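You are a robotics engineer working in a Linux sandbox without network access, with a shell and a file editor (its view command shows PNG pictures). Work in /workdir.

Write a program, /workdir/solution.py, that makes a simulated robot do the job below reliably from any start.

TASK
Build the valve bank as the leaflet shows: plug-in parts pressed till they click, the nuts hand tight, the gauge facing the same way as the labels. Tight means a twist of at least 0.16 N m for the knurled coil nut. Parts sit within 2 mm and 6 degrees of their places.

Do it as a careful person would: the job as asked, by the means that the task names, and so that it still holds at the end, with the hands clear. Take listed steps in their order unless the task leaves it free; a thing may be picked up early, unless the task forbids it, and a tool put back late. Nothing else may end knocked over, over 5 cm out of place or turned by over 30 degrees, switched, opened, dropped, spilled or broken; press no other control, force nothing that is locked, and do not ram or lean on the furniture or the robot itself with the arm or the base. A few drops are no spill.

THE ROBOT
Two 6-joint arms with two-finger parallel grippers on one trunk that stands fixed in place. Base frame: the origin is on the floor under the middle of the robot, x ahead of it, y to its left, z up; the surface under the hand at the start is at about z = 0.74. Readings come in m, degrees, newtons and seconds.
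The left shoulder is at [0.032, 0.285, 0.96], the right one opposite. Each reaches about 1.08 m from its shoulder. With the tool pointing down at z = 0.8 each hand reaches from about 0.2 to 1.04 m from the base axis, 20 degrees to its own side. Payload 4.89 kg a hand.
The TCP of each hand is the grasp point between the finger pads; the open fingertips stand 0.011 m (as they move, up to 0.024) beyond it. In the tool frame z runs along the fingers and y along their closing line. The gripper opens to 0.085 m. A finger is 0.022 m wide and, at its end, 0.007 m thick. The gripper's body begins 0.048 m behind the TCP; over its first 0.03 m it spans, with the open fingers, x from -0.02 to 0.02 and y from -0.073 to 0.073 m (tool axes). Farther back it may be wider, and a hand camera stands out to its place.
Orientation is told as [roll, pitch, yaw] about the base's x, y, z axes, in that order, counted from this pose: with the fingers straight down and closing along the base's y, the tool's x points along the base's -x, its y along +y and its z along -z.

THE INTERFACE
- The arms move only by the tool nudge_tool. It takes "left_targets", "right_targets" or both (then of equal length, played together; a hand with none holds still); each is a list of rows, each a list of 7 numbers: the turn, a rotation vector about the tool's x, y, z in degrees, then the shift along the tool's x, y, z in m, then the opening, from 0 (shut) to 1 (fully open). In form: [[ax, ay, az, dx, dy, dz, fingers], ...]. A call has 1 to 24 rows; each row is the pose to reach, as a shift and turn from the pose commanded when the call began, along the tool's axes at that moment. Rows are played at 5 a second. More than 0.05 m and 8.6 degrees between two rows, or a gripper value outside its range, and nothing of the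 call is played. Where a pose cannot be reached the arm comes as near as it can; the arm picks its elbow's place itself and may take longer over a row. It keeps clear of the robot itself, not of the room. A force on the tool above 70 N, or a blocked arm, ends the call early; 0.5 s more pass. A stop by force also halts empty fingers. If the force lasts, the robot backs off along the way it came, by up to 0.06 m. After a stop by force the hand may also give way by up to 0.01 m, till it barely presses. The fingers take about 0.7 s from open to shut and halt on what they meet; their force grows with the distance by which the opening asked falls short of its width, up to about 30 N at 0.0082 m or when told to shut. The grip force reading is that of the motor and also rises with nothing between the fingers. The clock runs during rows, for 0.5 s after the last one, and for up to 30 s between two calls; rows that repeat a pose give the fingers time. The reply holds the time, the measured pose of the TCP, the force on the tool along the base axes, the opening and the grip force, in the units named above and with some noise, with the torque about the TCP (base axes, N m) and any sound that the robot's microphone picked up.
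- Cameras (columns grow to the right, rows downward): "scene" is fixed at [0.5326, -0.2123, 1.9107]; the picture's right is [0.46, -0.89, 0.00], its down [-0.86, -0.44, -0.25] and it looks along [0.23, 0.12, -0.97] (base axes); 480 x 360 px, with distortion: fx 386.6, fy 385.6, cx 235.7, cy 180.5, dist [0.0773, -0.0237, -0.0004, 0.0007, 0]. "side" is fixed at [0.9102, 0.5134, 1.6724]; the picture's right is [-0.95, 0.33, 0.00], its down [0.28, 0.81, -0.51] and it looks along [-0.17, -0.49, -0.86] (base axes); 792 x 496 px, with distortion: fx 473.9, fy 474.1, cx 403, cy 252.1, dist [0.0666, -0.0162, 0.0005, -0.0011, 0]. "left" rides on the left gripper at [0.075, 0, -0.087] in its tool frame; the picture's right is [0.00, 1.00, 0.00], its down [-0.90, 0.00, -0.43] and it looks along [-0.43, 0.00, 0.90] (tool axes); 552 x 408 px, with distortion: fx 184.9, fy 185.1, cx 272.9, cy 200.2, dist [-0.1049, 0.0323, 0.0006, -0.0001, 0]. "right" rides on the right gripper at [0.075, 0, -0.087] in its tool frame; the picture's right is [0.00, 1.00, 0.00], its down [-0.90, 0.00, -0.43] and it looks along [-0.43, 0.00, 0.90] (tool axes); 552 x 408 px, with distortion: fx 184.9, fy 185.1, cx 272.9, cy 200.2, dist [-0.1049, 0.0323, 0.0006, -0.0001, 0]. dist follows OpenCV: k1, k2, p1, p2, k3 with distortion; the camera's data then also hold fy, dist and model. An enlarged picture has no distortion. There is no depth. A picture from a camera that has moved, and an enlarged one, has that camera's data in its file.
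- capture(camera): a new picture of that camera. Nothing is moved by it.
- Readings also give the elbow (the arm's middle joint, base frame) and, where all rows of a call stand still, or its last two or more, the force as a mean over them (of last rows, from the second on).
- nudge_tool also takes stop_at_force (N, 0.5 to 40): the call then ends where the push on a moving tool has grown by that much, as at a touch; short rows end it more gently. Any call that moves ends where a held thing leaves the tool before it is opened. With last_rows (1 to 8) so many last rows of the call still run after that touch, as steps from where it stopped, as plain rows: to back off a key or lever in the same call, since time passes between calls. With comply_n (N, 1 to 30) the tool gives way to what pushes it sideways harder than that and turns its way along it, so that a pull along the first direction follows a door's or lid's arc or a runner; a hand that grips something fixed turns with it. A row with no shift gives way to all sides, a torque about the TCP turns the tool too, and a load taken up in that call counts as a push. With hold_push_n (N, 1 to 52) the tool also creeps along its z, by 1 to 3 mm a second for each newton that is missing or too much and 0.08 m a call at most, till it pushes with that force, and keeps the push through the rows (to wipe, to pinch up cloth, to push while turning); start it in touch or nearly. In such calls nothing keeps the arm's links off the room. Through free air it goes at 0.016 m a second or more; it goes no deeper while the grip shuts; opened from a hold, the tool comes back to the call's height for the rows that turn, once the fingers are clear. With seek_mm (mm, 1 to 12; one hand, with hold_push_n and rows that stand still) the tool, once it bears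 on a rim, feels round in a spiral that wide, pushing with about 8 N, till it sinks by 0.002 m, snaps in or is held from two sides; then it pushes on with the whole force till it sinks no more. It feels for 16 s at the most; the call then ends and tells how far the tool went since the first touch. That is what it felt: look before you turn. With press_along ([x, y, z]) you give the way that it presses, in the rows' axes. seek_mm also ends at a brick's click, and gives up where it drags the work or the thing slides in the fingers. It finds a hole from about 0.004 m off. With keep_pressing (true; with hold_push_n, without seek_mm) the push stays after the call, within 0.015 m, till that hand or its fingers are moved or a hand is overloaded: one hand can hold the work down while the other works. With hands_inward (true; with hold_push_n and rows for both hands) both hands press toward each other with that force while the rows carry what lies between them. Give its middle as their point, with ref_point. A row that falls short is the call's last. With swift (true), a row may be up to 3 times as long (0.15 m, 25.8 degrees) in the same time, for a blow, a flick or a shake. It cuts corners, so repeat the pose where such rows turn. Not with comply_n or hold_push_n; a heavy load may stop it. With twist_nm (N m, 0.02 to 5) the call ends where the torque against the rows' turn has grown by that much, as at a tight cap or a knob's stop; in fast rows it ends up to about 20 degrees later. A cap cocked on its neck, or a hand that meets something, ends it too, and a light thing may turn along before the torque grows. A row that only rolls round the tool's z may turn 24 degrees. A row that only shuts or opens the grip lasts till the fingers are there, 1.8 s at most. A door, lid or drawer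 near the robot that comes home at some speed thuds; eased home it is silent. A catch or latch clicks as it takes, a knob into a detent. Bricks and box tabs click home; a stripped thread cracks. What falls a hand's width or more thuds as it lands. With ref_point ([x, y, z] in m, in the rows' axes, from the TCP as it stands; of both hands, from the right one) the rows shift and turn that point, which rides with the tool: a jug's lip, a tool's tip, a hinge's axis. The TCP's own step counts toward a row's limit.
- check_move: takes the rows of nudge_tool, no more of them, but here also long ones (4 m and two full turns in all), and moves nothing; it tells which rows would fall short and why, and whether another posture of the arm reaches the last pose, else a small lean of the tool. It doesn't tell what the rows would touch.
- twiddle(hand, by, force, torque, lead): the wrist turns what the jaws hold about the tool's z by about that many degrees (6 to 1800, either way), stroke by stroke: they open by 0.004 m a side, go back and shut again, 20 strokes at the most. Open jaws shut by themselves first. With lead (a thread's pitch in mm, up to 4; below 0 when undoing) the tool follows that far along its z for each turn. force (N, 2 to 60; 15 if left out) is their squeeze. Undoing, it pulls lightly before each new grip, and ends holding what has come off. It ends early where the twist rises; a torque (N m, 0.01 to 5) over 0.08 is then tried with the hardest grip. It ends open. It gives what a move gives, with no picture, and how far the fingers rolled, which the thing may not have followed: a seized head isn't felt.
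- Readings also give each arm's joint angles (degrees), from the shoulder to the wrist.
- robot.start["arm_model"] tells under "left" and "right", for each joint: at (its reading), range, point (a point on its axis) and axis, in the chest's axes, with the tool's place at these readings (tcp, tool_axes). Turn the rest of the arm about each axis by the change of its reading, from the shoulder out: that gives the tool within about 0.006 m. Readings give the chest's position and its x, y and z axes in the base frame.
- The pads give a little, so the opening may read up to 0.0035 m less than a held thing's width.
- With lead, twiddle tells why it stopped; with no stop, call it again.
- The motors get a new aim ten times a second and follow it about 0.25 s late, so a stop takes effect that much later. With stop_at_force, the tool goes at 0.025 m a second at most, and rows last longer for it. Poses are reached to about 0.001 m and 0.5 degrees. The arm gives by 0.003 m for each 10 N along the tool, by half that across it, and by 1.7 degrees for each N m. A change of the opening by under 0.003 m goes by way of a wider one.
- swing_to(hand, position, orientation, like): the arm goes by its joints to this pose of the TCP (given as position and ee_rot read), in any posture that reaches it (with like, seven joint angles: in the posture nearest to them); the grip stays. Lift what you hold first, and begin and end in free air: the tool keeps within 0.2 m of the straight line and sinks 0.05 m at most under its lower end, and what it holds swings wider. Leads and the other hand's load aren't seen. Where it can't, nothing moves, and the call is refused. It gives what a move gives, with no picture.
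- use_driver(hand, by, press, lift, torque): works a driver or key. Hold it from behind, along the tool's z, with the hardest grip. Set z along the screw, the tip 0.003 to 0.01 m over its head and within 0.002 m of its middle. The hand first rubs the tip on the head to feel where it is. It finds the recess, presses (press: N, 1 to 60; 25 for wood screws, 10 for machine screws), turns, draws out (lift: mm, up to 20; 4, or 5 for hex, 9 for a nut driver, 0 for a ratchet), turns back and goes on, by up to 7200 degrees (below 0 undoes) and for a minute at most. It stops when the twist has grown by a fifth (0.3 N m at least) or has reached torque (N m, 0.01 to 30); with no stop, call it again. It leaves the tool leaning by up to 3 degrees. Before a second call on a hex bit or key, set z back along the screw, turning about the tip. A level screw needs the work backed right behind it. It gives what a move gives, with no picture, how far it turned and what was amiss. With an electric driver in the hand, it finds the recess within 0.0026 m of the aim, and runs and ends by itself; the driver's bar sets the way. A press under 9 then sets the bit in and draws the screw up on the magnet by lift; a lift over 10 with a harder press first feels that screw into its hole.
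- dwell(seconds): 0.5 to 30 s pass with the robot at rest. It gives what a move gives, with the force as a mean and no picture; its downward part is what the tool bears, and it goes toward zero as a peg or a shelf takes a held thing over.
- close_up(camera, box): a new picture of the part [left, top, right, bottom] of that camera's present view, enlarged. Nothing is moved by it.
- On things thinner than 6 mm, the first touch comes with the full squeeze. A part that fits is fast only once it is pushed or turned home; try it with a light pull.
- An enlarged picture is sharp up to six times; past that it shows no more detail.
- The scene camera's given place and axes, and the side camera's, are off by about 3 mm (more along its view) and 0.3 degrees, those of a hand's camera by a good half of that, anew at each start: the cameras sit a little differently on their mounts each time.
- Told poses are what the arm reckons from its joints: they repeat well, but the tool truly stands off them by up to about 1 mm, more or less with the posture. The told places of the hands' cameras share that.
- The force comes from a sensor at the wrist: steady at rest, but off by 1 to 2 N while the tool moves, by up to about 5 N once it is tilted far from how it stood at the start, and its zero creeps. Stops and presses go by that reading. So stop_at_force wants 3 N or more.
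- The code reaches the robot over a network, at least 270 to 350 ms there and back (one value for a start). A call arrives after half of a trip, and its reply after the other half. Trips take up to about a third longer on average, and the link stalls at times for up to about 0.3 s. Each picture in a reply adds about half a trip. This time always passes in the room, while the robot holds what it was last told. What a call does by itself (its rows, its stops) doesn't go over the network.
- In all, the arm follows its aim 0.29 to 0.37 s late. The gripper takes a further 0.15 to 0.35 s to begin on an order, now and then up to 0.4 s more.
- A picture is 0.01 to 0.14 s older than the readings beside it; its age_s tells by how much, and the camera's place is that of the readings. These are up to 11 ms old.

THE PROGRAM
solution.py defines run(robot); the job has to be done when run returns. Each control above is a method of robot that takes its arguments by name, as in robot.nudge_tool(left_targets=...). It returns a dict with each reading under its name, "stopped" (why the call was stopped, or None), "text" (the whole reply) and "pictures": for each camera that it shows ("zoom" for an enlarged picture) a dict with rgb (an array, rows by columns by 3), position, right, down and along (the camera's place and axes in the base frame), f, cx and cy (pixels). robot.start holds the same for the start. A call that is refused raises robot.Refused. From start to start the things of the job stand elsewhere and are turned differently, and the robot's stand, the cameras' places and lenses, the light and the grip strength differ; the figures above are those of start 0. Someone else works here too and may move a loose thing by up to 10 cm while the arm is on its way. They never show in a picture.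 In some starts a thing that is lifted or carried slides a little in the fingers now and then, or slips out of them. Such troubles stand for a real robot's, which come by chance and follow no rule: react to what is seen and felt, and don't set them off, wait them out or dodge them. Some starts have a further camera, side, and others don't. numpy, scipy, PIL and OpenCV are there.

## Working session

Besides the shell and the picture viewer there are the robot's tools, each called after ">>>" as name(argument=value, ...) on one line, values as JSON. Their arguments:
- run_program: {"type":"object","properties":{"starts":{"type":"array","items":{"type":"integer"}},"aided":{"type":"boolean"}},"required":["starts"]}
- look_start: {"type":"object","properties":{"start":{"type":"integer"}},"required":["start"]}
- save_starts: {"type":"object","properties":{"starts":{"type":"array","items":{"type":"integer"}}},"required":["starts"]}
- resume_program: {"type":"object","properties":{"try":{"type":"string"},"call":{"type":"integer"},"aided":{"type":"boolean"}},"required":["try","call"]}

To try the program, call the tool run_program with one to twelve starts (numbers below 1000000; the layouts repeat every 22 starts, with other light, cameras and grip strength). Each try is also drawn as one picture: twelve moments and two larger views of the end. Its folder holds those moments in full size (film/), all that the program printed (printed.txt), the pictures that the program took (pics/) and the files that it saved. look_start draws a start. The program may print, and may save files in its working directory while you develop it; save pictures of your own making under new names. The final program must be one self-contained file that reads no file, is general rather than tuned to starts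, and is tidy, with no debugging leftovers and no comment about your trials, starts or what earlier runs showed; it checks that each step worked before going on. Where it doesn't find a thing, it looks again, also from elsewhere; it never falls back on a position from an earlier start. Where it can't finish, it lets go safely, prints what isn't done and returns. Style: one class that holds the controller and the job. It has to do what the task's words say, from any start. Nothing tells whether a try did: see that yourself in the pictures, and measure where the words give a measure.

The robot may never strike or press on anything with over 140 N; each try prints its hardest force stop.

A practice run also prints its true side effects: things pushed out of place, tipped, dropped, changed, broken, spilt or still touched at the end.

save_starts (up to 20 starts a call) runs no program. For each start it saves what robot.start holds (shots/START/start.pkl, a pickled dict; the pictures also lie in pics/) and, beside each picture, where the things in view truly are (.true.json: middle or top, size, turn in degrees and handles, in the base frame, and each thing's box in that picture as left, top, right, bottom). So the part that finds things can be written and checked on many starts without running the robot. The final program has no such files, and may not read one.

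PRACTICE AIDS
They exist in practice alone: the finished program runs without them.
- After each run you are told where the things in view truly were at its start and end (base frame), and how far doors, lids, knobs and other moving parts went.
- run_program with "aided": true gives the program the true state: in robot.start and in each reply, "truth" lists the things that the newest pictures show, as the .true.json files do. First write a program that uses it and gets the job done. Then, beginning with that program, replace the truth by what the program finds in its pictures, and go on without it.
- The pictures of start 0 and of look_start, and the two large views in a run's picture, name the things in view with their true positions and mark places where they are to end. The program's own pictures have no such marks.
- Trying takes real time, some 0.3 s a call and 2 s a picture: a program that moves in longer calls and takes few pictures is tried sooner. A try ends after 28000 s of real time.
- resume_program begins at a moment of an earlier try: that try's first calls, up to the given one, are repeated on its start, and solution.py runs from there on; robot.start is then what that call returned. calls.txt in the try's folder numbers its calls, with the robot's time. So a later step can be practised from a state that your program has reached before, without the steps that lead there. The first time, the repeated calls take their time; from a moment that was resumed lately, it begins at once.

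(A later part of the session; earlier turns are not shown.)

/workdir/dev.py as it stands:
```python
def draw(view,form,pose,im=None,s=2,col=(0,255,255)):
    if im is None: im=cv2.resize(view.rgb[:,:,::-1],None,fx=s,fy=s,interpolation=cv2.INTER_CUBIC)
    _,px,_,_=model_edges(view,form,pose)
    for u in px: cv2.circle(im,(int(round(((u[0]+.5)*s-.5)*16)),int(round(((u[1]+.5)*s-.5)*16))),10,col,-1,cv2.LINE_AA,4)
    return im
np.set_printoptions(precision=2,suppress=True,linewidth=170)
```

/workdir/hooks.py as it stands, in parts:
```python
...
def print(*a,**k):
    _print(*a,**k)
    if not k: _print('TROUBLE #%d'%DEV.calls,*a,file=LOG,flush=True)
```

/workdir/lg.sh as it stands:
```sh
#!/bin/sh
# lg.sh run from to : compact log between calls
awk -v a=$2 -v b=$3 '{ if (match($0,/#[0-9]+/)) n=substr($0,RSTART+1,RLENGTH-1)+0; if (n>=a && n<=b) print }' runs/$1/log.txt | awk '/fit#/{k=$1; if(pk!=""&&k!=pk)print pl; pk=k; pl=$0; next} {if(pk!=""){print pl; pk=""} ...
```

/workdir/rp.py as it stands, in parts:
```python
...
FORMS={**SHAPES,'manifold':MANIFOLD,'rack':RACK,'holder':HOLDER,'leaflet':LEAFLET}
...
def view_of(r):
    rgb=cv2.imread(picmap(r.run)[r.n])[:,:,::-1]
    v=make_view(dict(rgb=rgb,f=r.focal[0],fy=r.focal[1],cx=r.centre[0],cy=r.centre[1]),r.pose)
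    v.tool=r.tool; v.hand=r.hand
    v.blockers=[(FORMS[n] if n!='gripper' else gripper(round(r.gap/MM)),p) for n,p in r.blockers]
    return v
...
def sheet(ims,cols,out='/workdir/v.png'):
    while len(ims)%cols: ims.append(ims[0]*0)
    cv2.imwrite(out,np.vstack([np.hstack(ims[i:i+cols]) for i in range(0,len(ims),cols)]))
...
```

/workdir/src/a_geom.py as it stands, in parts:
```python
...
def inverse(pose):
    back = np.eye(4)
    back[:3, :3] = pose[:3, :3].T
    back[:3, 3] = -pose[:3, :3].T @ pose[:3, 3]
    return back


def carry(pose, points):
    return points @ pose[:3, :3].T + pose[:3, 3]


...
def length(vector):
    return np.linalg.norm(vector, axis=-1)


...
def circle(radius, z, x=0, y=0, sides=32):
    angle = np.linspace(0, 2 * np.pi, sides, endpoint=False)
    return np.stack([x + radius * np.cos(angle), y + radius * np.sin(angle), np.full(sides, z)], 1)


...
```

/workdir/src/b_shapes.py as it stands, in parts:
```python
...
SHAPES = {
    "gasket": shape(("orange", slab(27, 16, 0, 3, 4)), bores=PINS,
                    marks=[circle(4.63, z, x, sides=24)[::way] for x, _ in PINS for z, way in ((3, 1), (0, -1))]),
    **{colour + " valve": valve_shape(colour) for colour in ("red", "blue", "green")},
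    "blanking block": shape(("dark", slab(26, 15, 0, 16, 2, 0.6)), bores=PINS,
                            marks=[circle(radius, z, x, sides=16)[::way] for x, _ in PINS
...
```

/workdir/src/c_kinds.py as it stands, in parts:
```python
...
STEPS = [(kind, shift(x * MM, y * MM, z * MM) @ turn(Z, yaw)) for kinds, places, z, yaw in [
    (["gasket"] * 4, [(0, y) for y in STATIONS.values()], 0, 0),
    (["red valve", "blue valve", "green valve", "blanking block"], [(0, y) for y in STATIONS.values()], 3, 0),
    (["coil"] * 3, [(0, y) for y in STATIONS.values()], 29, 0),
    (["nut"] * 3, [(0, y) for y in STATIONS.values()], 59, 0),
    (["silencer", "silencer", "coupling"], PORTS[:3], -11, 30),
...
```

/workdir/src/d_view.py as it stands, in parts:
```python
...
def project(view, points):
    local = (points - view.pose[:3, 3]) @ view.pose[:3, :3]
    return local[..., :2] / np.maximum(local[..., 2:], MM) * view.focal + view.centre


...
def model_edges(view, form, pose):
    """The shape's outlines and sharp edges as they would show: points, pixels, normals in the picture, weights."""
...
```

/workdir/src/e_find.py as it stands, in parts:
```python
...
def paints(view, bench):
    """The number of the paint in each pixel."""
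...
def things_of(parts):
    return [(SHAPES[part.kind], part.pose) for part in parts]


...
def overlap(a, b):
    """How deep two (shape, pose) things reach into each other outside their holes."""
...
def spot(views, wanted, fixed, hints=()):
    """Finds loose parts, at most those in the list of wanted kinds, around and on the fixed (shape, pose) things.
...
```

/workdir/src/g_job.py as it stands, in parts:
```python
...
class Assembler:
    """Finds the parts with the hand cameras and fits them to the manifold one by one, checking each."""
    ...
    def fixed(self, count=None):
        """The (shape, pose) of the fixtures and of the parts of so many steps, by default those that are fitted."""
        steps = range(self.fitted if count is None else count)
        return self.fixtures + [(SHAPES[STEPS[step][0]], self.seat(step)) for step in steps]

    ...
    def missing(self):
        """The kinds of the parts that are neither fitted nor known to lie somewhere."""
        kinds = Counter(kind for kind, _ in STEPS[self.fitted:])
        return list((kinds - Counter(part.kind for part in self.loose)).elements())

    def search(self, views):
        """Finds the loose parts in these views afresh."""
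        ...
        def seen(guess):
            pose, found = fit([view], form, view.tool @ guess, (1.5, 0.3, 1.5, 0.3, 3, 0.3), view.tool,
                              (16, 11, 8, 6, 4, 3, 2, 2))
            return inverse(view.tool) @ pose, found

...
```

```bash
cd /workdir && cat > sv.py <<'EOF'
"""re-run a logged search with the present code"""
from rp import *
exec(compile(open('/workdir/src/g_job.py').read(),'g_job','exec'))
def state(run,n,name='search'):
    d=pickle.load(open(f'/workdir/runs/{run}/{name}{n:04d}.pkl','rb')); s=Assembler.__new__(Assembler); vars(s).update(d)
    s.fixtures=[(FORMS[k],p) for k,p in d['fixtures']]; vs=[]
    for v in d.get('views',[]):
        w=view_of(Record(run=run,blockers=[('gripper',v['tool'])],**v)); w.paint=paints(w,s.bench[w.hand]); w.n=v['n']; vs.append(w)
    return s,vs
def brief(s,p):
    L=inverse(s.manifold)@p.pose; m=SHAPES[p.kind].middle
    return '%s%s %s up%s m%.2f'%(p.kind,'T'*p.tumbled,(carry(L,m)*1000).round().astype(int).tolist(),(L[:3,2].round(2)+0).tolist(),p.merit)
def crop(v,point,form=None,pose=None,half=60,out=300):
    c=project(v,point); k=out/(2*half); A=np.array([[k,0,out/2-k*c[0]],[0,k,out/2-k*c[1]]])
    im=cv2.warpAffine(np.ascontiguousarray(v.rgb[:,:,::-1]),A,(out,out),flags=cv2.INTER_CUBIC)
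    if form is not None:
        for u in model_edges(v,form,pose)[1]: cv2.circle(im,tuple(int(x) for x in (A@[*u,1])*16),9,(255,255,0),-1,cv2.LINE_AA,4)
    return im
def one(arg):
    run,n=arg.split(':'); s,vs=state(run if '_' in run else '018_start'+run,int(n)); before=list(s.loose); t=time.time(); s.search(vs)
    kind=STEPS[s.fitted][0]
    new=[p for p in s.loose if all(q.kind!=p.kind or length((q.pose-p.pose)[:3,3])>0.007 for q in before)]
    print(arg,kind,'%.0fs'%(time.time()-t),[brief(s,p) for p in new],s.missing() or '',flush=True)
    p=([p for p in new if p.kind==kind] or new or [None])[0]
    if p is None: return [crop(v,s.suspects[-1],half=150) for v in vs[:5]]
    return [crop(v,carry(p.pose,SHAPES[p.kind].middle),SHAPES[p.kind],p.pose) for v in (vs*2)[:5]]
if __name__=='__main__':
    from multiprocessing import Pool
    cv2.setNumThreads(1)
    with Pool(2) as p: r=p.map(one,sys.argv[1:],1)
    sheet(sum(r,[]),5)
EOF
export OMP_NUM_THREADS=1 OPENBLAS_NUM_THREADS=1; python3 sv.py 23:174 24:134 29:284 38:61 42:61
```

```text
24:134 gasket 30s ['gasket [-34, 1, -27] up[0.0, 0.0, 1.0] m0.53'] 
23:174 gasket 44s ['gasket [-32, -30, 1] up[0.0, 0.0, 1.0] m0.48'] 
29:284 blanking block 32s ['blanking block [-42, -212, -20] up[0.0, 0.0, 1.0] m0.71'] 
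38:61 gasket 26s ['gasket [-33, 85, -27] up[0.0, 0.0, 1.0] m0.57'] 
42:61 gasket 59s ['gasket [1, 85, 1] up[0.0, 0.0, 1.0] m0.37'] 
```

View /workdir/v.png

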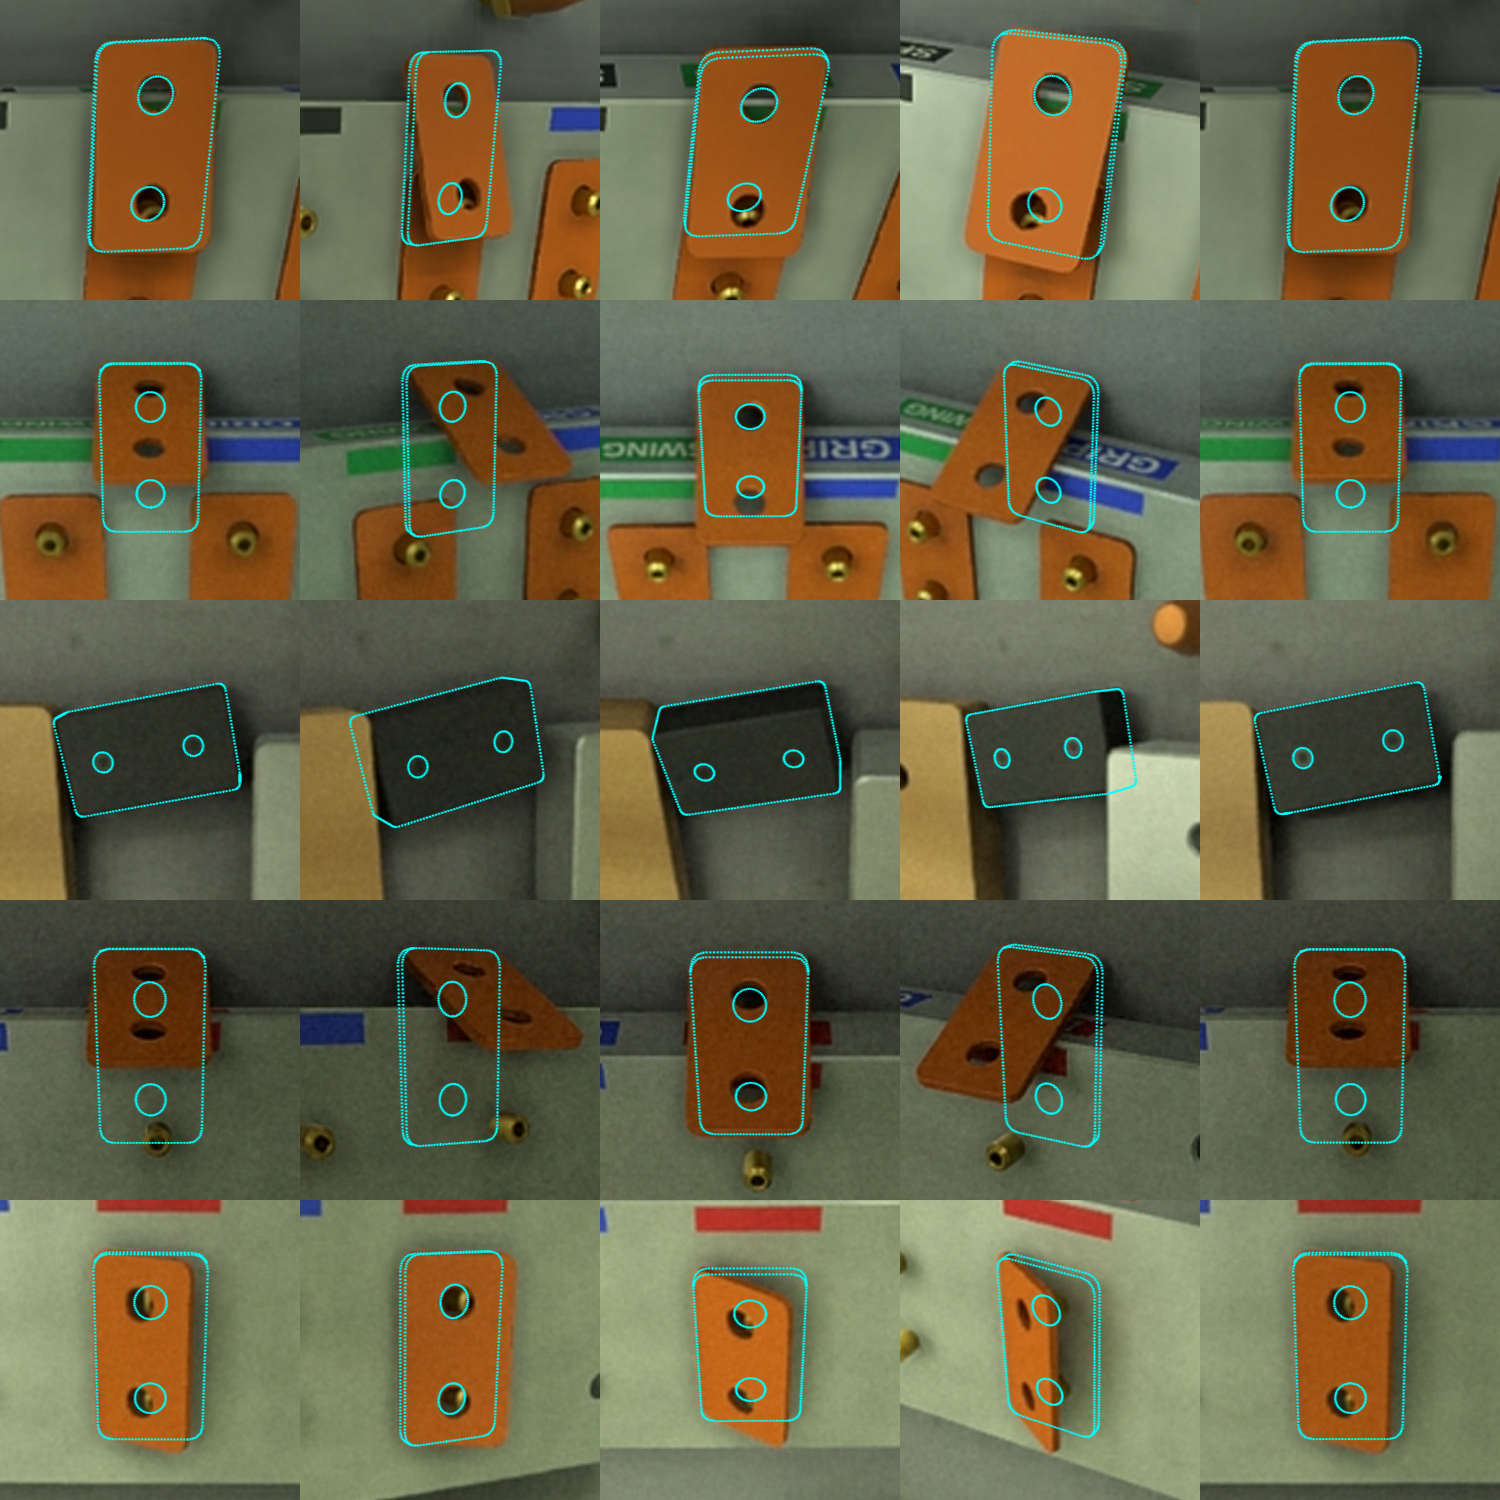

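```bash
cd /workdir && cat > t10.py <<'EOF'
from sv import *
import lib,sv,cProfile,pstats
G=spot.__globals__; J=G['judge']; seen=[]
def judge2(*a):
    p=J(*a); seen.append(p); return p
G['judge']=judge2
def go(arg):
    run,n=arg.split(':'); s,vs=state('018_start'+run,int(n)); seen.clear()
    pr=cProfile.Profile(); pr.runcall(s.search,vs); kind=STEPS[s.fitted][0]; out=[arg+' judged %d'%len(seen)]; done=[]
    for p in sorted([p for p in seen if p.kind==kind and length((p.pose[:3,3]-s.suspects[-1])[:2])<0.12],key=lambda p:-p.merit):
        if all(length((p.pose-q.pose)[:3,3])>0.002 or p.tumbled!=q.tumbled or abs(p.pose[:3,2]@q.pose[:3,2])<0.99 for q in done) and len(done)<4:
            done.append(p); out.append('   %s ov %.1f'%(brief(s,p),1000*max(overlap(*things_of([p]),o) for o in s.fixed())))
    st=pstats.Stats(pr).stats; out.append('   '+' '.join('%s %.0f'%(k[2],v[3]) for k,v in st.items() if v[3]>2 and 'src' in k[0]))
    print('\n'.join(out),flush=True)
from multiprocessing import Pool
cv2.setNumThreads(1)
with Pool(2) as p: p.map(go,sys.argv[1:],1)
EOF
export OMP_NUM_THREADS=1 OPENBLAS_NUM_THREADS=1; python3 t10.py 23:174 24:134 38:61 42:61; ./lg.sh 018_start29 284 297 150;  ./lg.sh 018_start24 112 120 150; ./lg.sh 018_start24 164 175 150
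```

```text
24:134 judged 135
   gasketT [-48, 1, -3] up[-0.89, -0.01, 0.45] m0.57 ov 0.2
   gasket [-34, 1, -27] up[0.0, 0.0, 1.0] m0.53 ov 1.0
   gasket [-34, 6, -27] up[0.0, 0.0, 1.0] m0.34 ov 1.0
   gasketT [-43, 1, -4] up[0.97, 0.0, -0.25] m0.30 ov 3.5
   hides 12 judge 17 resting_guesses 3 model_edges 14 fit 16 spot 33 tumbled_guesses 13 match 16 <genexpr> 12 unblocked 12 best_of 3 <genexpr> 3
23:174 judged 207
   gasketT [-31, -30, -2] up[0.02, -0.02, 1.0] m0.53 ov 3.8
   gasket [-32, -30, 1] up[0.0, 0.0, 1.0] m0.48 ov 1.4
   gasketT [-35, -34, -12] up[-0.29, -0.7, 0.65] m0.20 ov 13.0
   gasketT [-35, -29, -13] up[0.87, -0.08, 0.49] m0.15 ov 12.8
   hides 19 judge 26 resting_guesses 8 model_edges 21 picture_edges 2 fit 24 spot 49 tumbled_guesses 15 match 22 <genexpr> 16 unblocked 18 best_of 8 <genexpr> 8
38:61 judged 227
   gasket [-33, 85, -27] up[0.0, 0.0, 1.0] m0.57 ov 1.0
   gasket [-44, 95, -27] up[0.0, 0.0, 1.0] m0.29 ov 1.0
   gasket [-31, 71, -27] up[0.0, 0.0, 1.0] m0.18 ov 1.0
   gasket [-43, 103, -27] up[0.0, 0.0, 1.0] m0.16 ov 1.0
   hides 11 judge 17 resting_guesses 12 model_edges 12 fit 15 spot 29 match 12 <genexpr> 8 unblocked 10 best_of 12 <genexpr> 12
42:61 judged 332
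   gasketT [0, 84, 7] up[-0.02, -0.52, 0.86] m0.61 ov 2.5
   gasket [1, 85, 1] up[0.0, 0.0, 1.0] m0.37 ov 0.0
   gasketT [0, 83, 11] up[0.11, -0.57, 0.82] m0.34 ov 2.2
   gasketT [11, 75, 0] up[-0.15, -0.59, 0.8] m0.28 ov 12.9
   hides 23 judge 34 resting_guesses 13 model_edges 26 picture_edges 3 fit 31 spot 60 tumbled_guesses 13 match 26 <genexpr> 19 unblocked 21 best_of 13 <genexpr> 13
SEARCH #284 6 views 43s new: ['blanking block [-42, -212, -20] up[0.0, 0.0, 1.0] m0.71'] low: [] missing []
TAKE after #284 blanking block right [808.2 -382.9 740. ] -> [850.1 -257.8 771. ] seat tilt 28>28 w30 gc0.0 slack 6.0 3.5 cost 2.47 1
 #285 590s fingers<travel<take r [765.3 -561. 978.1] [0.1 0. 0. ] F [-0.2 -0.3 0. ] Tz -0.01 gap 42.5 0.1 
 #286 595s travel<take<advance r [809.2 -386.3 813.5] [-0.2 -27.9 100.3] F [-1.2 -0.7 -0.4] Tz -0.09 gap 42.5 0.1 
 fit#287 blanking block 0.79 [808.3 -382.7 740.1] d [0.1 0.2 0.1] [0. 0. 0.]
 #288 598s lower<take<advance r [808.1 -385.8 767.8] [0.4 -28.1 100. ] F [-0.4 -0.7 -0.3] Tz -0.03 gap 42.5 0.1 
 #289 600s move<settle<take r [809.4 -386.4 767.8] [-0.1 -27.9 100.8] F [-0.9 -1.3 0. ] Tz -0.08 gap 42.5 0.0 
 fit#290 blanking block 0.90 [807.6 -380.4 739.3] d [-0.7 2.3 -0.8] [0. 0. -0.1]
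 #291 602s fingers<take<advance r [809.3 -386.1 768.7] [-0.2 -27.9 100.8] F [-0.4 -1. -0.3] Tz -0.07 gap 30.0 31.9 
 fit#292 blanking block 0.53 [808.1 -378.1 744.7] d [-0.2 1. 3.2] [-3.4 -0.6 -0. ]
SLIP (0.014,) blanking block [-6.2 0. -2.5] [-0. 15.5 0. ]
 #293 604s rise<take<advance r [809.1 -386.4 812.7] [-0.1 -27.9 100.7] F [0. -1.3 -1.5] Tz -0.01 gap 30.0 31.9 
 #294 609s travel<bring<enter r [836.4 -257.4 817.4] [-0.3 -43.5 0.4] F [1.6 0.2 -0.1] Tz 0.0 gap 30.0 32.2 
 #295 610s move<settle<travel r [835.2 -258.3 815.1] [0.4 -43.5 -0.6] F [1.5 0.2 -0.4] Tz 0.01 gap 30.0 32.1 
 fit#296 blanking block 0.71 [849.1 -258.3 795.1] d [-0.7 -0. 0.8] [0. -0.6 -0. ]
SLIP () blanking block [-0. -0. -1.1] [-0. -0.6 0. ]
TROUBLE #296 Step 8, blanking block: the blanking block has slipped so that the hand has no room
WITHDRAW
 #297 612s move<held_fast<withdraw r [835.3 -258.2 817.2] [0.4 -43.5 -0.6] F [1.4 -0.4 -1.2] Tz 0.07 gap 30.0 32.2 
 #112 246s rise<let_go<install r [901. -149.5 838. ] [-0.1 1.9 -0.1] F [-0.2 0.3 -0.5] Tz -0.01 gap 44.5 0.0 
 fit#113 manifold 0.93 [900. -120.1 768.9] d [-0.9 -1. 0.9] [0. -0. 0.]
 fit#114 gasket 1.00 [899.7 -148.9 768.6] d [-0.4 0.2 -0.4] [0. -0.6 0.8]
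HEIGHT gasket -0.4 due 0
STEP 4 gasket #114 real 609s
TAKE after #114 gasketT right [853.3 -119.3 764.4] -> [900. -207.1 770. ] seat tilt 43>20 w32 gc3.1 slack 6.0 6.0 cost 5.40 1
 #115 254s travel<take<advance r [844.7 -123.1 843.4] [-16.5 35.3 153.6] F [-1.5 0.4 1.1] Tz -0.02 gap 44.5 0.0 
 #116 256s travel<take<advance r [836.9 -119.8 835.1] [-0.5 43.6 180. ] F [-1.4 0.6 1.9] Tz -0.03 gap 44.5 0.0 
 fit#117 gasket 0.92 [853.2 -119.4 763.9] d [-0.1 -0.1 -0.5] [-0.4 0.4 -0.3]
 #118 257s move<settle<take r [837.1 -119.6 832.7] [-0.2 43.1 -179.8] F [-1.6 0.2 2. ] Tz 0.02 gap 44.5 0.0 
 #119 260s lower<take<advance r [836.8 -119.5 786.5] [-0.2 43.1 179.7] F [-1.6 0.2 1.5] Tz 0.03 gap 44.5 0.0 
 fit#120 gasket 0.70 [854.4 -119.3 764.6] d [1.2 0.1 0.8] [-0. 2.6 0. ]
TROUBLE #120 Step 4, gasket: the gasket has moved between the fingers
WITHDRAW
SEARCH #164 6 views 93s new: ['coil [-107, 281, -13] up[0.0, 0.0, 1.0] m0.83', 'nut [56, 338, -22] up[0.0, 0.0, 1.0] m0.82', 'red valve [-104, 201, 5]
TAKE after #164 gasketT right [853.3 -119.3 763.8] -> [900. -207.1 770. ] seat tilt 44>20 w32 gc3.1 slack 5.0 6.0 cost 5.92 1
 #165 409s travel<use<take l [450.2 580. 1052.5] [0.4 0.1 -0.1] F [0.2 0.1 0.6] Tz 0.0 gap 85.2 0.1 
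 #166 410s move<settle<travel l [450.6 580. 1050.4] [0. -0.1 -0.1] F [-0.4 0.3 1.1] Tz 0.02 gap 85.2 0.1 
 #167 412s fingers<travel<take r [450.3 -579.7 1050.7] [0. 0.1 0.1] F [-0.2 0.7 0. ] Tz 0.01 gap 41.6 0.0 
 #168 418s travel<take<advance r [765.5 -203. 883.7] [-17.1 32.5 147.3] F [-1.4 0.6 0.8] Tz 0.0 gap 41.6 0.1 
 #169 420s travel<take<advance r [837.2 -117.5 835.9] [2.7 44. -178.7] F [-1.1 0.6 1.9] Tz -0.02 gap 41.6 0.0 
 #170 422s move<settle<travel r [837.1 -117.6 834.6] [2.6 44. -178.7] F [-1.5 0.4 1.7] Tz 0.02 gap 41.6 0.1 
 fit#171 gasket 0.92 [853.3 -119.4 763.5] d [0.1 -0.2 -0.2] [2. 0.8 0.6]
 #172 423s move<settle<take r [836.3 -119.5 831.3] [0.1 42.9 -180. ] F [-1.5 0.3 1.8] Tz 0.01 gap 41.6 0.1 
 #173 426s lower<take<advance r [837.4 -119.4 787.2] [0. 42.9 -180. ] F [-1.3 0.3 1.8] Tz 0.01 gap 41.6 0.1 
 fit#174 gasket 0.70 [854.2 -119.3 764.6] d [0.9 0.2 1.1] [0. 2.7 -0. ]
TROUBLE #174 Step 4, gasket: the gasket has moved between the fingers
WITHDRAW
 #175 428s fingers<withdraw<complete r [837.3 -119.4 787.3] [0. 42.9 -180. ] F [-1. 0.2 1.6] Tz 0.02 gap 41.6 0.1 
```

```bash
cd /workdir && ls && wc -l src/* && cat mk.sh && cat chaos.py
```

```text
a1.py
a2.py
a3.py
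a4.py
a5.py
b2.py
b3.py
b6.py
b8.py
base.py
body.py
bundle.py
cams.pkl
chaos.py
dev.py
dev_old.py
e1.py
e2.py
e3.py
e4.py
e5.py
e6.py
ev.sh
exp.py
fix.pkl
grid.py
hooks.py
lg.sh
lib.py
mk.sh
mont.py
old
om.py
parts.pkl
pics
pr.sh
rp.py
runs
s1.py
s2.py
s3.py
s4.py
s5.py
shots
solution.py
src
start0
sv.py
t1.py
t10.py
t2.py
t3.py
t4.py
t5.py
t6.py
t7.py
t8.py
t9.py
util.py
v.png
v2.png
v3.png
  198 src/a_geom.py
   53 src/b_shapes.py
   72 src/c_arm.py
  140 src/c_kinds.py
  102 src/d_view.py
  306 src/e_find.py
  316 src/f_plan.py
  648 src/g_job.py
 1835 total
#!/bin/sh
# usage: mk.sh [extra files]  (no argument: the final program)
cat src/[a-g]_*.py "$@" > solution.py && python3 -m py_compile solution.py && rm -rf __pycache__

# ======== development: injected drops
@hook('play')
def _(old,s,poses,gaps=None,**k):
    if not hasattr(DEV,'rng'): DEV.rng=np.random.default_rng(int(abs(s.robot.start['right_position'][0])*1e4)+int(s.robot.start['pictures']['right']['f']*100))
    if s.load and len(poses)>4 and callers(2)==['travel','bring'] and not DEV.drops[s.fitted]:
        DEV.drops[s.fitted]+=1
        if DEV.rng.random()<CHAOS.get(s.load.kind.split()[-1],0):
            n=len(poses); first=int(np.clip(n*DEV.rng.random()**0.6-1,0,n-3)); last=min(first+3,n)
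            log('CHAOS #%d'%DEV.calls,s.load.kind,first,n); w=s.load.grip.width
            old(s,poses[:last],[0]*first+[min(w+0.02,FULL_GAP)]*(last-first))
            old(s,[moved(s.tool(),0.03*Z)]); old(s,[s.tool()],[0]); return None
    return old(s,poses,gaps,**k)
CHAOS=dict(gasket=0.5,valve=0.5,block=0.9,coil=0.5,nut=0.6,silencer=0.6,coupling=0.9,gauge=0.9)
@hook('make_room')
def _(old,s,p):
    DEV.drops['room',s.fitted]+=1
    if DEV.drops['room',s.fitted]>2: raise LookupError('no room')
    return old(s,p)
@hook('secure')
def _(old,s,step,*a,**k):
    if step in(12,13): s.fitted=step+1
    else: old(s,step,*a,**k)
@hook('complete')
def _(old,s,step):
    try: old(s,step)
    except LookupError as e:
        print('SKIP',step+1,e)
        if STEPS[step][0].endswith('valve') or STEPS[step][0] in('gasket','coil'): raise
        s.withdraw(); s.fitted=step+1
```

```bash
cd /workdir && cat src/e_find.py
```

```text
# ---------------------------------------------------------------- telling things by colour and outline

HUES = {"wood": (22, 38, 0.3), "red": (-15, 12, 0.45), "orange": (12, 29, 0.6), "brass": (38, 50, 0.35),
        "yellow": (50, 66, 0.42), "green": (100, 160, 0.45), "blue": (223, 250, 0.45)}
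PAINT = {name: number for number, name in enumerate(["hidden", "metal", "bench", "white", "dark", *HUES])}


def bench_colour(views):
    """The colour that one camera gives the grey bench, which fills most of its views."""
    pixels = np.vstack([view.rgb[::4, ::4].reshape(-1, 3) for view in views]).astype(float) + 1
    tints = pixels / pixels.mean(1, keepdims=True)
    return np.median(pixels[length(tints - np.median(tints, 0)) < 0.06], 0)


def paints(view, bench):
    """The number of the paint in each pixel."""
    balanced = cv2.GaussianBlur((view.rgb / bench).astype(np.float32), (0, 0), 0.8)
    hue, saturation, value = cv2.split(cv2.cvtColor(balanced, cv2.COLOR_RGB2HSV))
    found = np.select([value < 0.58, saturation > 0.3, value > 1.33, value > 0.68],
                      [PAINT[name] for name in ("dark", "metal", "white", "bench")], PAINT["metal"]).astype(np.uint8)
    for name, (low, high, least) in HUES.items():
        dimmest = 0.45 if name == "wood" else 0.3
        found[((hue - low) % 360 < high - low) & (saturation > least) & (value > dimmest)] = PAINT[name]
    for form, pose in view.blockers:
        found[silhouette(view, form, pose, 3)] = PAINT["hidden"]
    return found


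def render(view, form, pose, corner=(0, 0), size=None):
    """The paints of a shape as the view would show them, in a window of the picture."""
    canvas = np.zeros(tuple(view.size if size is None else size)[::-1], np.uint8)
    solids = [carry(pose, corners) for corners in form.corners]
    for number in np.argsort([-length(corners.mean(0) - view.eye) for corners in solids]):
        if ((solids[number] - view.eye) @ view.pose[:3, 2]).min() > 0.01:
            outline = cv2.convexHull(((project(view, solids[number]) - corner) * 16).astype(np.int32))
            cv2.fillConvexPoly(canvas, outline, PAINT[form.colours[number]], shift=4)
    return canvas


def grown(mask, pixels):
    disc = cv2.getStructuringElement(cv2.MORPH_ELLIPSE, (2 * abs(pixels) + 1,) * 2)
    return (cv2.dilate if pixels > 0 else cv2.erode)(mask.astype(np.uint8), disc) > 0


def silhouette(view, form, pose, margin=0):
    return grown(render(view, form, pose), margin)


def on_level(view, pixels, height):
    """Where the pixels' lines of sight meet a level plane."""
    rays = np.concatenate([(pixels - view.centre) / view.focal, np.ones_like(pixels[..., :1])], -1) @ view.pose[:3, :3].T
    return view.eye + rays * (height - view.eye[2]) / np.minimum(rays[..., 2:], -1e-3)


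def match(view, paint, form, pose, leeway=(0, 0)):
    """Slides the shape over its level, by up to so many pixels, to where the paints suit it best.

    Returns that pose and how well they suit, up to 1.
    """
    middle = carry(pose, form.middle)
    rim = int(max(2, 3 * MM * view.focal[0] / ((middle - view.eye) @ view.pose[:3, 2])))
    outline = project(view, carry(pose, form.hull))
    corner = np.floor(outline.min(0)).astype(int) - rim - 2
    size = np.minimum(np.ceil(outline.max(0)).astype(int) + rim + 3 - corner, 2 * view.size)
    drawn = render(view, form, pose, corner, size)
    outside = ~grown(drawn, 1)
    leeway = np.array(leeway, int)
    window = cv2.warpAffine(paint, np.hstack([np.eye(2), (leeway - corner)[:, None]]), tuple(size + 2 * leeway),
                            flags=cv2.INTER_NEAREST, borderValue=PAINT["metal"])
    numbers, areas = np.unique(drawn[drawn > PAINT["metal"]], return_counts=True)
    weights = np.zeros(len(PAINT))
    weights[numbers] = areas ** -0.3 / (areas ** 0.7).sum()
    layers = [(0.4 * (window == PAINT["hidden"]) - 0.3 * (window == PAINT["bench"]), weights[drawn])]
    layers += [(window == number, weights[number] * ((drawn == number) - 0.6 * (grown(drawn == number, rim + 1) & outside)))
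               for number in numbers]
    merit = sum(cv2.matchTemplate(np.float32(seen), np.float32(wanted), cv2.TM_CCORR) for seen, wanted in layers)
    _, best, _, where = cv2.minMaxLoc(merit)
    place = on_level(view, project(view, middle) + where - leeway, middle[2])
    return moved(pose, place - middle), best


def resting(form, down, place, yaw=0):
    """The shape's pose with this side down and its middle above the place."""
    up = -unit(down)
    pose = turn(Z, yaw) @ inverse(frame(Y if abs(up[1]) < 0.7 else Z, up))
    return moved(pose, place - [*carry(pose, form.middle)[:2], carry(pose, form.hull)[:, 2].min()])


def mosaic(views, height):
    """The paints of all views laid out on a level, and a view from far above that shows them so."""
    plan = Record(pose=frame(-X, -Z, (0.88, -0.15, height + 20)), size=np.array([640, 320]), focal=np.full(2, 8000.0))
    plan.eye, plan.centre = plan.pose[:3, 3], plan.size / 2
    points = on_level(plan, np.indices(plan.size).T.astype(float), height)
    paint, nearest = np.full(points.shape[:2], PAINT["metal"], np.uint8), np.full(points.shape[:2], np.inf)
    for view in views:
        seen = cv2.remap(view.paint, project(view, points).astype(np.float32), None, cv2.INTER_NEAREST)
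        distance = np.where(seen > 0, length(points - view.eye), np.inf)
        paint, nearest = np.where(distance < nearest, seen, paint), np.minimum(distance, nearest)
    return plan, paint


def showing(views, form, pose, share=0.9):
    """The views that show at least that share of the shape."""
    outline = carry(pose, form.hull)
    return [view for view in views if in_picture(view, project(view, outline), 3).mean() > share
            and unblocked(view, outline[::7]).mean() > 0.7]


def find_fixture(views, form, base, level, yaws):
    """The pose of a large thing whose origin is at the height base and whose paints lie near the level."""
    plan, paint = mosaic(views, level)
    if "wood" in form.colours:
        paint[paint == PAINT["orange"]] = PAINT["wood"]
    start = shift(*plan.eye[:2], base)
    pose, suits = best_of(match(plan, paint, form, start @ turn(Z, yaw), plan.size / 2) for yaw in yaws)
    pose, share = fit(views, form, pose, (8, 8, 0, 0, 0, 4), reaches=(12, 8, 6, 4, 3, 2))
    return pose if suits > 0.25 and share > 0.35 else None


def follow_fixture(views, form, pose):
    """The pose of a loose wooden fixture, which is sought afresh if it doesn't show where it was."""
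    views = showing(views, form, pose, 0.3)
    if not views or fit(views, form, pose, (1, 1, 0, 0, 0, 0.5), reaches=(3, 2))[1] > 0.35:
        return pose
    found = find_fixture(views, form, TABLE, TABLE + 0.015, range(-90, 90, 6))
    return pose if found is None else found


def find_leaflet(views, manifold):
    """The leaflet's pose, from the long white edge on which it stands."""
    plan, paint = mosaic(views, TABLE)
    white = np.float32((paint == PAINT["white"]) & ~silhouette(plan, MANIFOLD, manifold, 10))
    strip, found = shape(("white", box((0, 20), (-210, 210), (0, 1))), spacing=20), []
    for yaw in range(-45, 46, 2):
        pose = shift(*plan.eye[:2], TABLE) @ turn(Z, yaw)
        behind, before = (render(plan, strip, pose @ shift(x), plan.centre - 100, (200, 200)) > 0 for x in (0, -0.02))
        _, best, _, where = cv2.minMaxLoc(cv2.filter2D(white, -1, np.float32(behind) - before, borderType=0))
        found.append((best / behind.sum(), yaw, on_level(plan, np.array(where), TABLE)))
    suits, yaw, place = max(found, key=lambda entry: entry[0])
    pose, share = fit(views, LEAFLET, shift(*place) @ turn(Z, yaw), (5, 20, 0, 0, 0, 2), reaches=(20, 12, 8, 6, 4, 3))
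    return pose if suits > 0.2 and share > 0.35 else None


def unexplained(view, things):
    """The view's paints, with those hidden that these things account for."""
    paint = view.paint.copy()
    for form, pose in things:
        drawn = render(view, form, pose)
        for number in np.unique(drawn[drawn > 0]):
            shown = PAINT["white"] if number == PAINT["metal"] else number
            paint[grown(drawn == number, 4) & (paint == shown)] = PAINT["metal"]
        if form is LEAFLET:
            paint[grown(drawn, 3)] = PAINT["hidden"]
    return np.where(paint == PAINT["wood"], np.uint8(PAINT["orange"]), paint)


def patches(view, paint, name):
    """The middle of each patch of one paint that may belong to a part, and how far it spreads, in pixels."""
    per_mm = MM * view.focal[0] / (view.eye[2] - TABLE)
    core = grown(paint == PAINT[name], -max(1, round((5 if name in ("dark", "white") else 1) * per_mm)))
    _, _, boxes, middles = cv2.connectedComponentsWithStats(core.astype(np.uint8))
    return [(middle, max(width, height) / 2) for (_, _, width, height, area), middle in zip(boxes[1:], middles[1:])
            if area > 6 * per_mm ** 2 and max(width, height) < 130 * per_mm]


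def standing_places(view, pixel, supports):
    """Where a part that shows in the pixel may stand: on the table or on one of the (shape, pose) supports."""
    places = []
    for form, pose in supports:
        level = carry(pose, form.corners[-1 if form is RACK else 0])[:, 2].max()
        place = on_level(view, pixel, level + 0.008)
        if depth_in(form, carry(inverse(pose), np.array([*place[:2], level - 0.013]))) > -0.006:
            places.append(place - [0, 0, 0.008])
    return places + [on_level(view, pixel, TABLE + 0.012) - [0, 0, 0.012]]


def loose_part(kind, pose, tumbled=False, merit=1.0):
    """A part that isn't fitted yet. A tumbled one doesn't rest squarely on the bench or on a fixture."""
    return Record(kind=kind, pose=pose, tumbled=tumbled, merit=merit, examined=False, accessible=False)


def things_of(parts):
    return [(SHAPES[part.kind], part.pose) for part in parts]


def among(views, things, form, pose):
    """The views, knowing which of the (shape, pose) things may stand in front of this shape."""
    distances = [length(carry(place, other.middle) - carry(pose, form.middle)) for other, place in things]
    near = [(other, place) for (other, place), distance in zip(things, distances)
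            if 0.012 * (other is form) < distance < form.radius + other.radius + 0.08]
    return [Record(**{**vars(view), "blockers": view.blockers + near}) for view in views]


def judge(views, things, kind, pose, tumbled):
    """Fits a part to the views that show it. Its merit tells how well both its edges and its paints suit them."""
    form = SHAPES[kind]
    views = among(showing(views, form, pose), things, form, pose)
    spread, reaches = ((3, 3, 3, 10, 10, 10), (12, 10, 8, 6, 4, 3, 2)) if tumbled else ((3, 3, 0, 0, 0, 8), (8, 6, 4, 3, 2))
    pose, share = fit(views, form, pose, spread, reaches=reaches)
    suits = np.mean([match(view, view.loose, form, pose, (1, 1))[1] for view in views] or [0])
    return loose_part(kind, pose, tumbled, share ** 1.5 * max(suits, 0) ** 0.5 * (0.85 if tumbled else 1))


def resting_guesses(view, kind, supports):
    """The resting poses of this kind of part that suit the view's patches of paint best."""
    form = SHAPES[kind]
    for middle, spread in [patch for name in KINDS[kind].paints for patch in patches(view, view.loose, name)]:
        for place, (down, period) in product(standing_places(view, middle, supports), KINDS[kind].rests):
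            leeway = [min(spread, 40) + form.radius * view.focal[0] / length(place - view.eye)] * 2
            pose, suits = best_of(match(view, view.loose, form, resting(form, down, place, yaw), leeway)
                                  for yaw in range(0, period, 15))
            if suits > 0.3:
                yield pose


def sightings(views, paint):
    """The few points above the bench at which several views show most of a paint that nothing accounts for."""
    points = np.mgrid[0.5:1.2:0.006, -0.9:0.6:0.006, TABLE:TABLE + 0.125:0.006].reshape(3, -1).T
    total, most = np.zeros((2, len(points)))
    for view in views:
        blur = 7 * MM * view.focal[0] / (view.eye[2] - TABLE)
        shown = cv2.GaussianBlur(np.float32(view.loose == PAINT[paint]), (0, 0), blur)
        pixels = project(view, points)
        columns, rows = np.clip(pixels, 0, view.size - 1).astype(int).T
        votes = shown[rows, columns] * in_picture(view, pixels)
        total, most = total + votes, np.maximum(most, votes)
    agreed = total - most
    for _ in range(3):
        if agreed.max() > 0.1:
            point = points[agreed.argmax()]
            agreed[length(points - point) < 0.035] = 0
            yield point


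def attitudes(kind):
    """Turns, some 20 degrees apart, that cover all the ways in which this kind of part can look different."""
    heights = np.linspace(1, -1, 110)
    ups = [np.sqrt(1 - height ** 2) * toward(137.5 * number) + height * Z for number, height in enumerate(heights)
           if height > -0.1 or not KINDS[kind].reversible]
    return [frame(X + 0.01 * Y, up) @ turn(Z, spin) for up in ups
            for spin in (range(0, KINDS[kind].symmetry, 20) if KINDS[kind].symmetry > 60 else [0])]


def tumbled_guesses(views, kind):
    """The poses of this kind of part, turned in any way, that suit the paints in several views best."""
    form, paints_seen = SHAPES[kind], KINDS[kind].paints[-1]
    painted = form.skin[np.array(form.colours)[form.solid] == paints_seen].mean(0)
    for point in sightings(views, paints_seen):
        near = [view for view in views if in_picture(view, project(view, point), 20)]
        near = sorted(near, key=lambda view: length(view.eye - point))[:5]
        found = []
        for attitude in attitudes(kind):
            pose = shift(*point) @ attitude @ shift(*-painted)
            middle, suits = carry(pose, form.middle), 0
            weight, pull = 0.02 * np.eye(3), np.zeros(3)
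            for view in near:
                slid, merit = match(view, view.loose, form, pose, [0.014 * view.focal[0] / length(point - view.eye)] * 2)
                sight = unit(middle - view.eye)
                across = (np.eye(3) - np.outer(sight, sight)) * max(merit, 0) ** 2
                weight, pull, suits = weight + across, pull + across @ (slid - pose)[:3, 3], suits + merit
            found.append((moved(pose, np.linalg.solve(weight, pull)), suits))
        yield from (pose for pose, _ in sorted(found, key=lambda entry: -entry[1])[:10])


def overlap(a, b):
    """How deep two (shape, pose) things reach into each other outside their holes."""
    distance = length(carry(a[1], a[0].middle) - carry(b[1], b[0].middle))
    if not 8 * MM < distance < a[0].radius + b[0].radius:
        return np.inf if distance <= 8 * MM else 0

    def solid(form, points):
        return (length(points[:, None, :2] - form.bores) > 7 * MM).all(1)

    depths = [0]
    for (form, pose), (other, place) in ((a, b), (b, a)):
        points = carry(inverse(pose) @ place, other.skin[solid(other, other.skin)])
        depths.append(depth_in(form, points[solid(form, points)]).max(initial=0))
    return max(depths)


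def spot(views, wanted, fixed, hints=()):
    """Finds loose parts, at most those in the list of wanted kinds, around and on the fixed (shape, pose) things.

    hints are parts as they were last known.
    """
    supports = [thing for thing in fixed if any(thing[0] is form for form in (MANIFOLD, RACK, HOLDER))]
    parts, wanted = [], list(wanted)
    for least in (0.55, 0.28):
        things = fixed + things_of(parts)
        for view in views:
            view.loose = unexplained(view, things)
        guesses = [(part.kind, part.pose, part.tumbled) for part in hints if part.kind in wanted]
        for kind in sorted(set(wanted)):
            guesses += [(kind, pose, False) for view in views for pose in resting_guesses(view, kind, supports)]
            guesses += [(kind, pose, True) for pose in (tumbled_guesses(views, kind) if least < 0.5 else ())]
        found = [judge(views, things, *guess) for guess in guesses]
        for part in sorted(found, key=lambda part: -part.merit - 0.1 * part.pose[2, 2] * (not part.tumbled)):
            depth = (2.5 if part.tumbled else 1.4) * MM
            sunk = TABLE - carry(part.pose, SHAPES[part.kind].hull)[:, 2].min()
            if part.merit > least and part.kind in wanted and sunk < depth and all(
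                    overlap(*things_of([part]), other) < depth for other in fixed + things_of(parts)):
                parts.append(part)
                wanted.remove(part.kind)
    return parts
```

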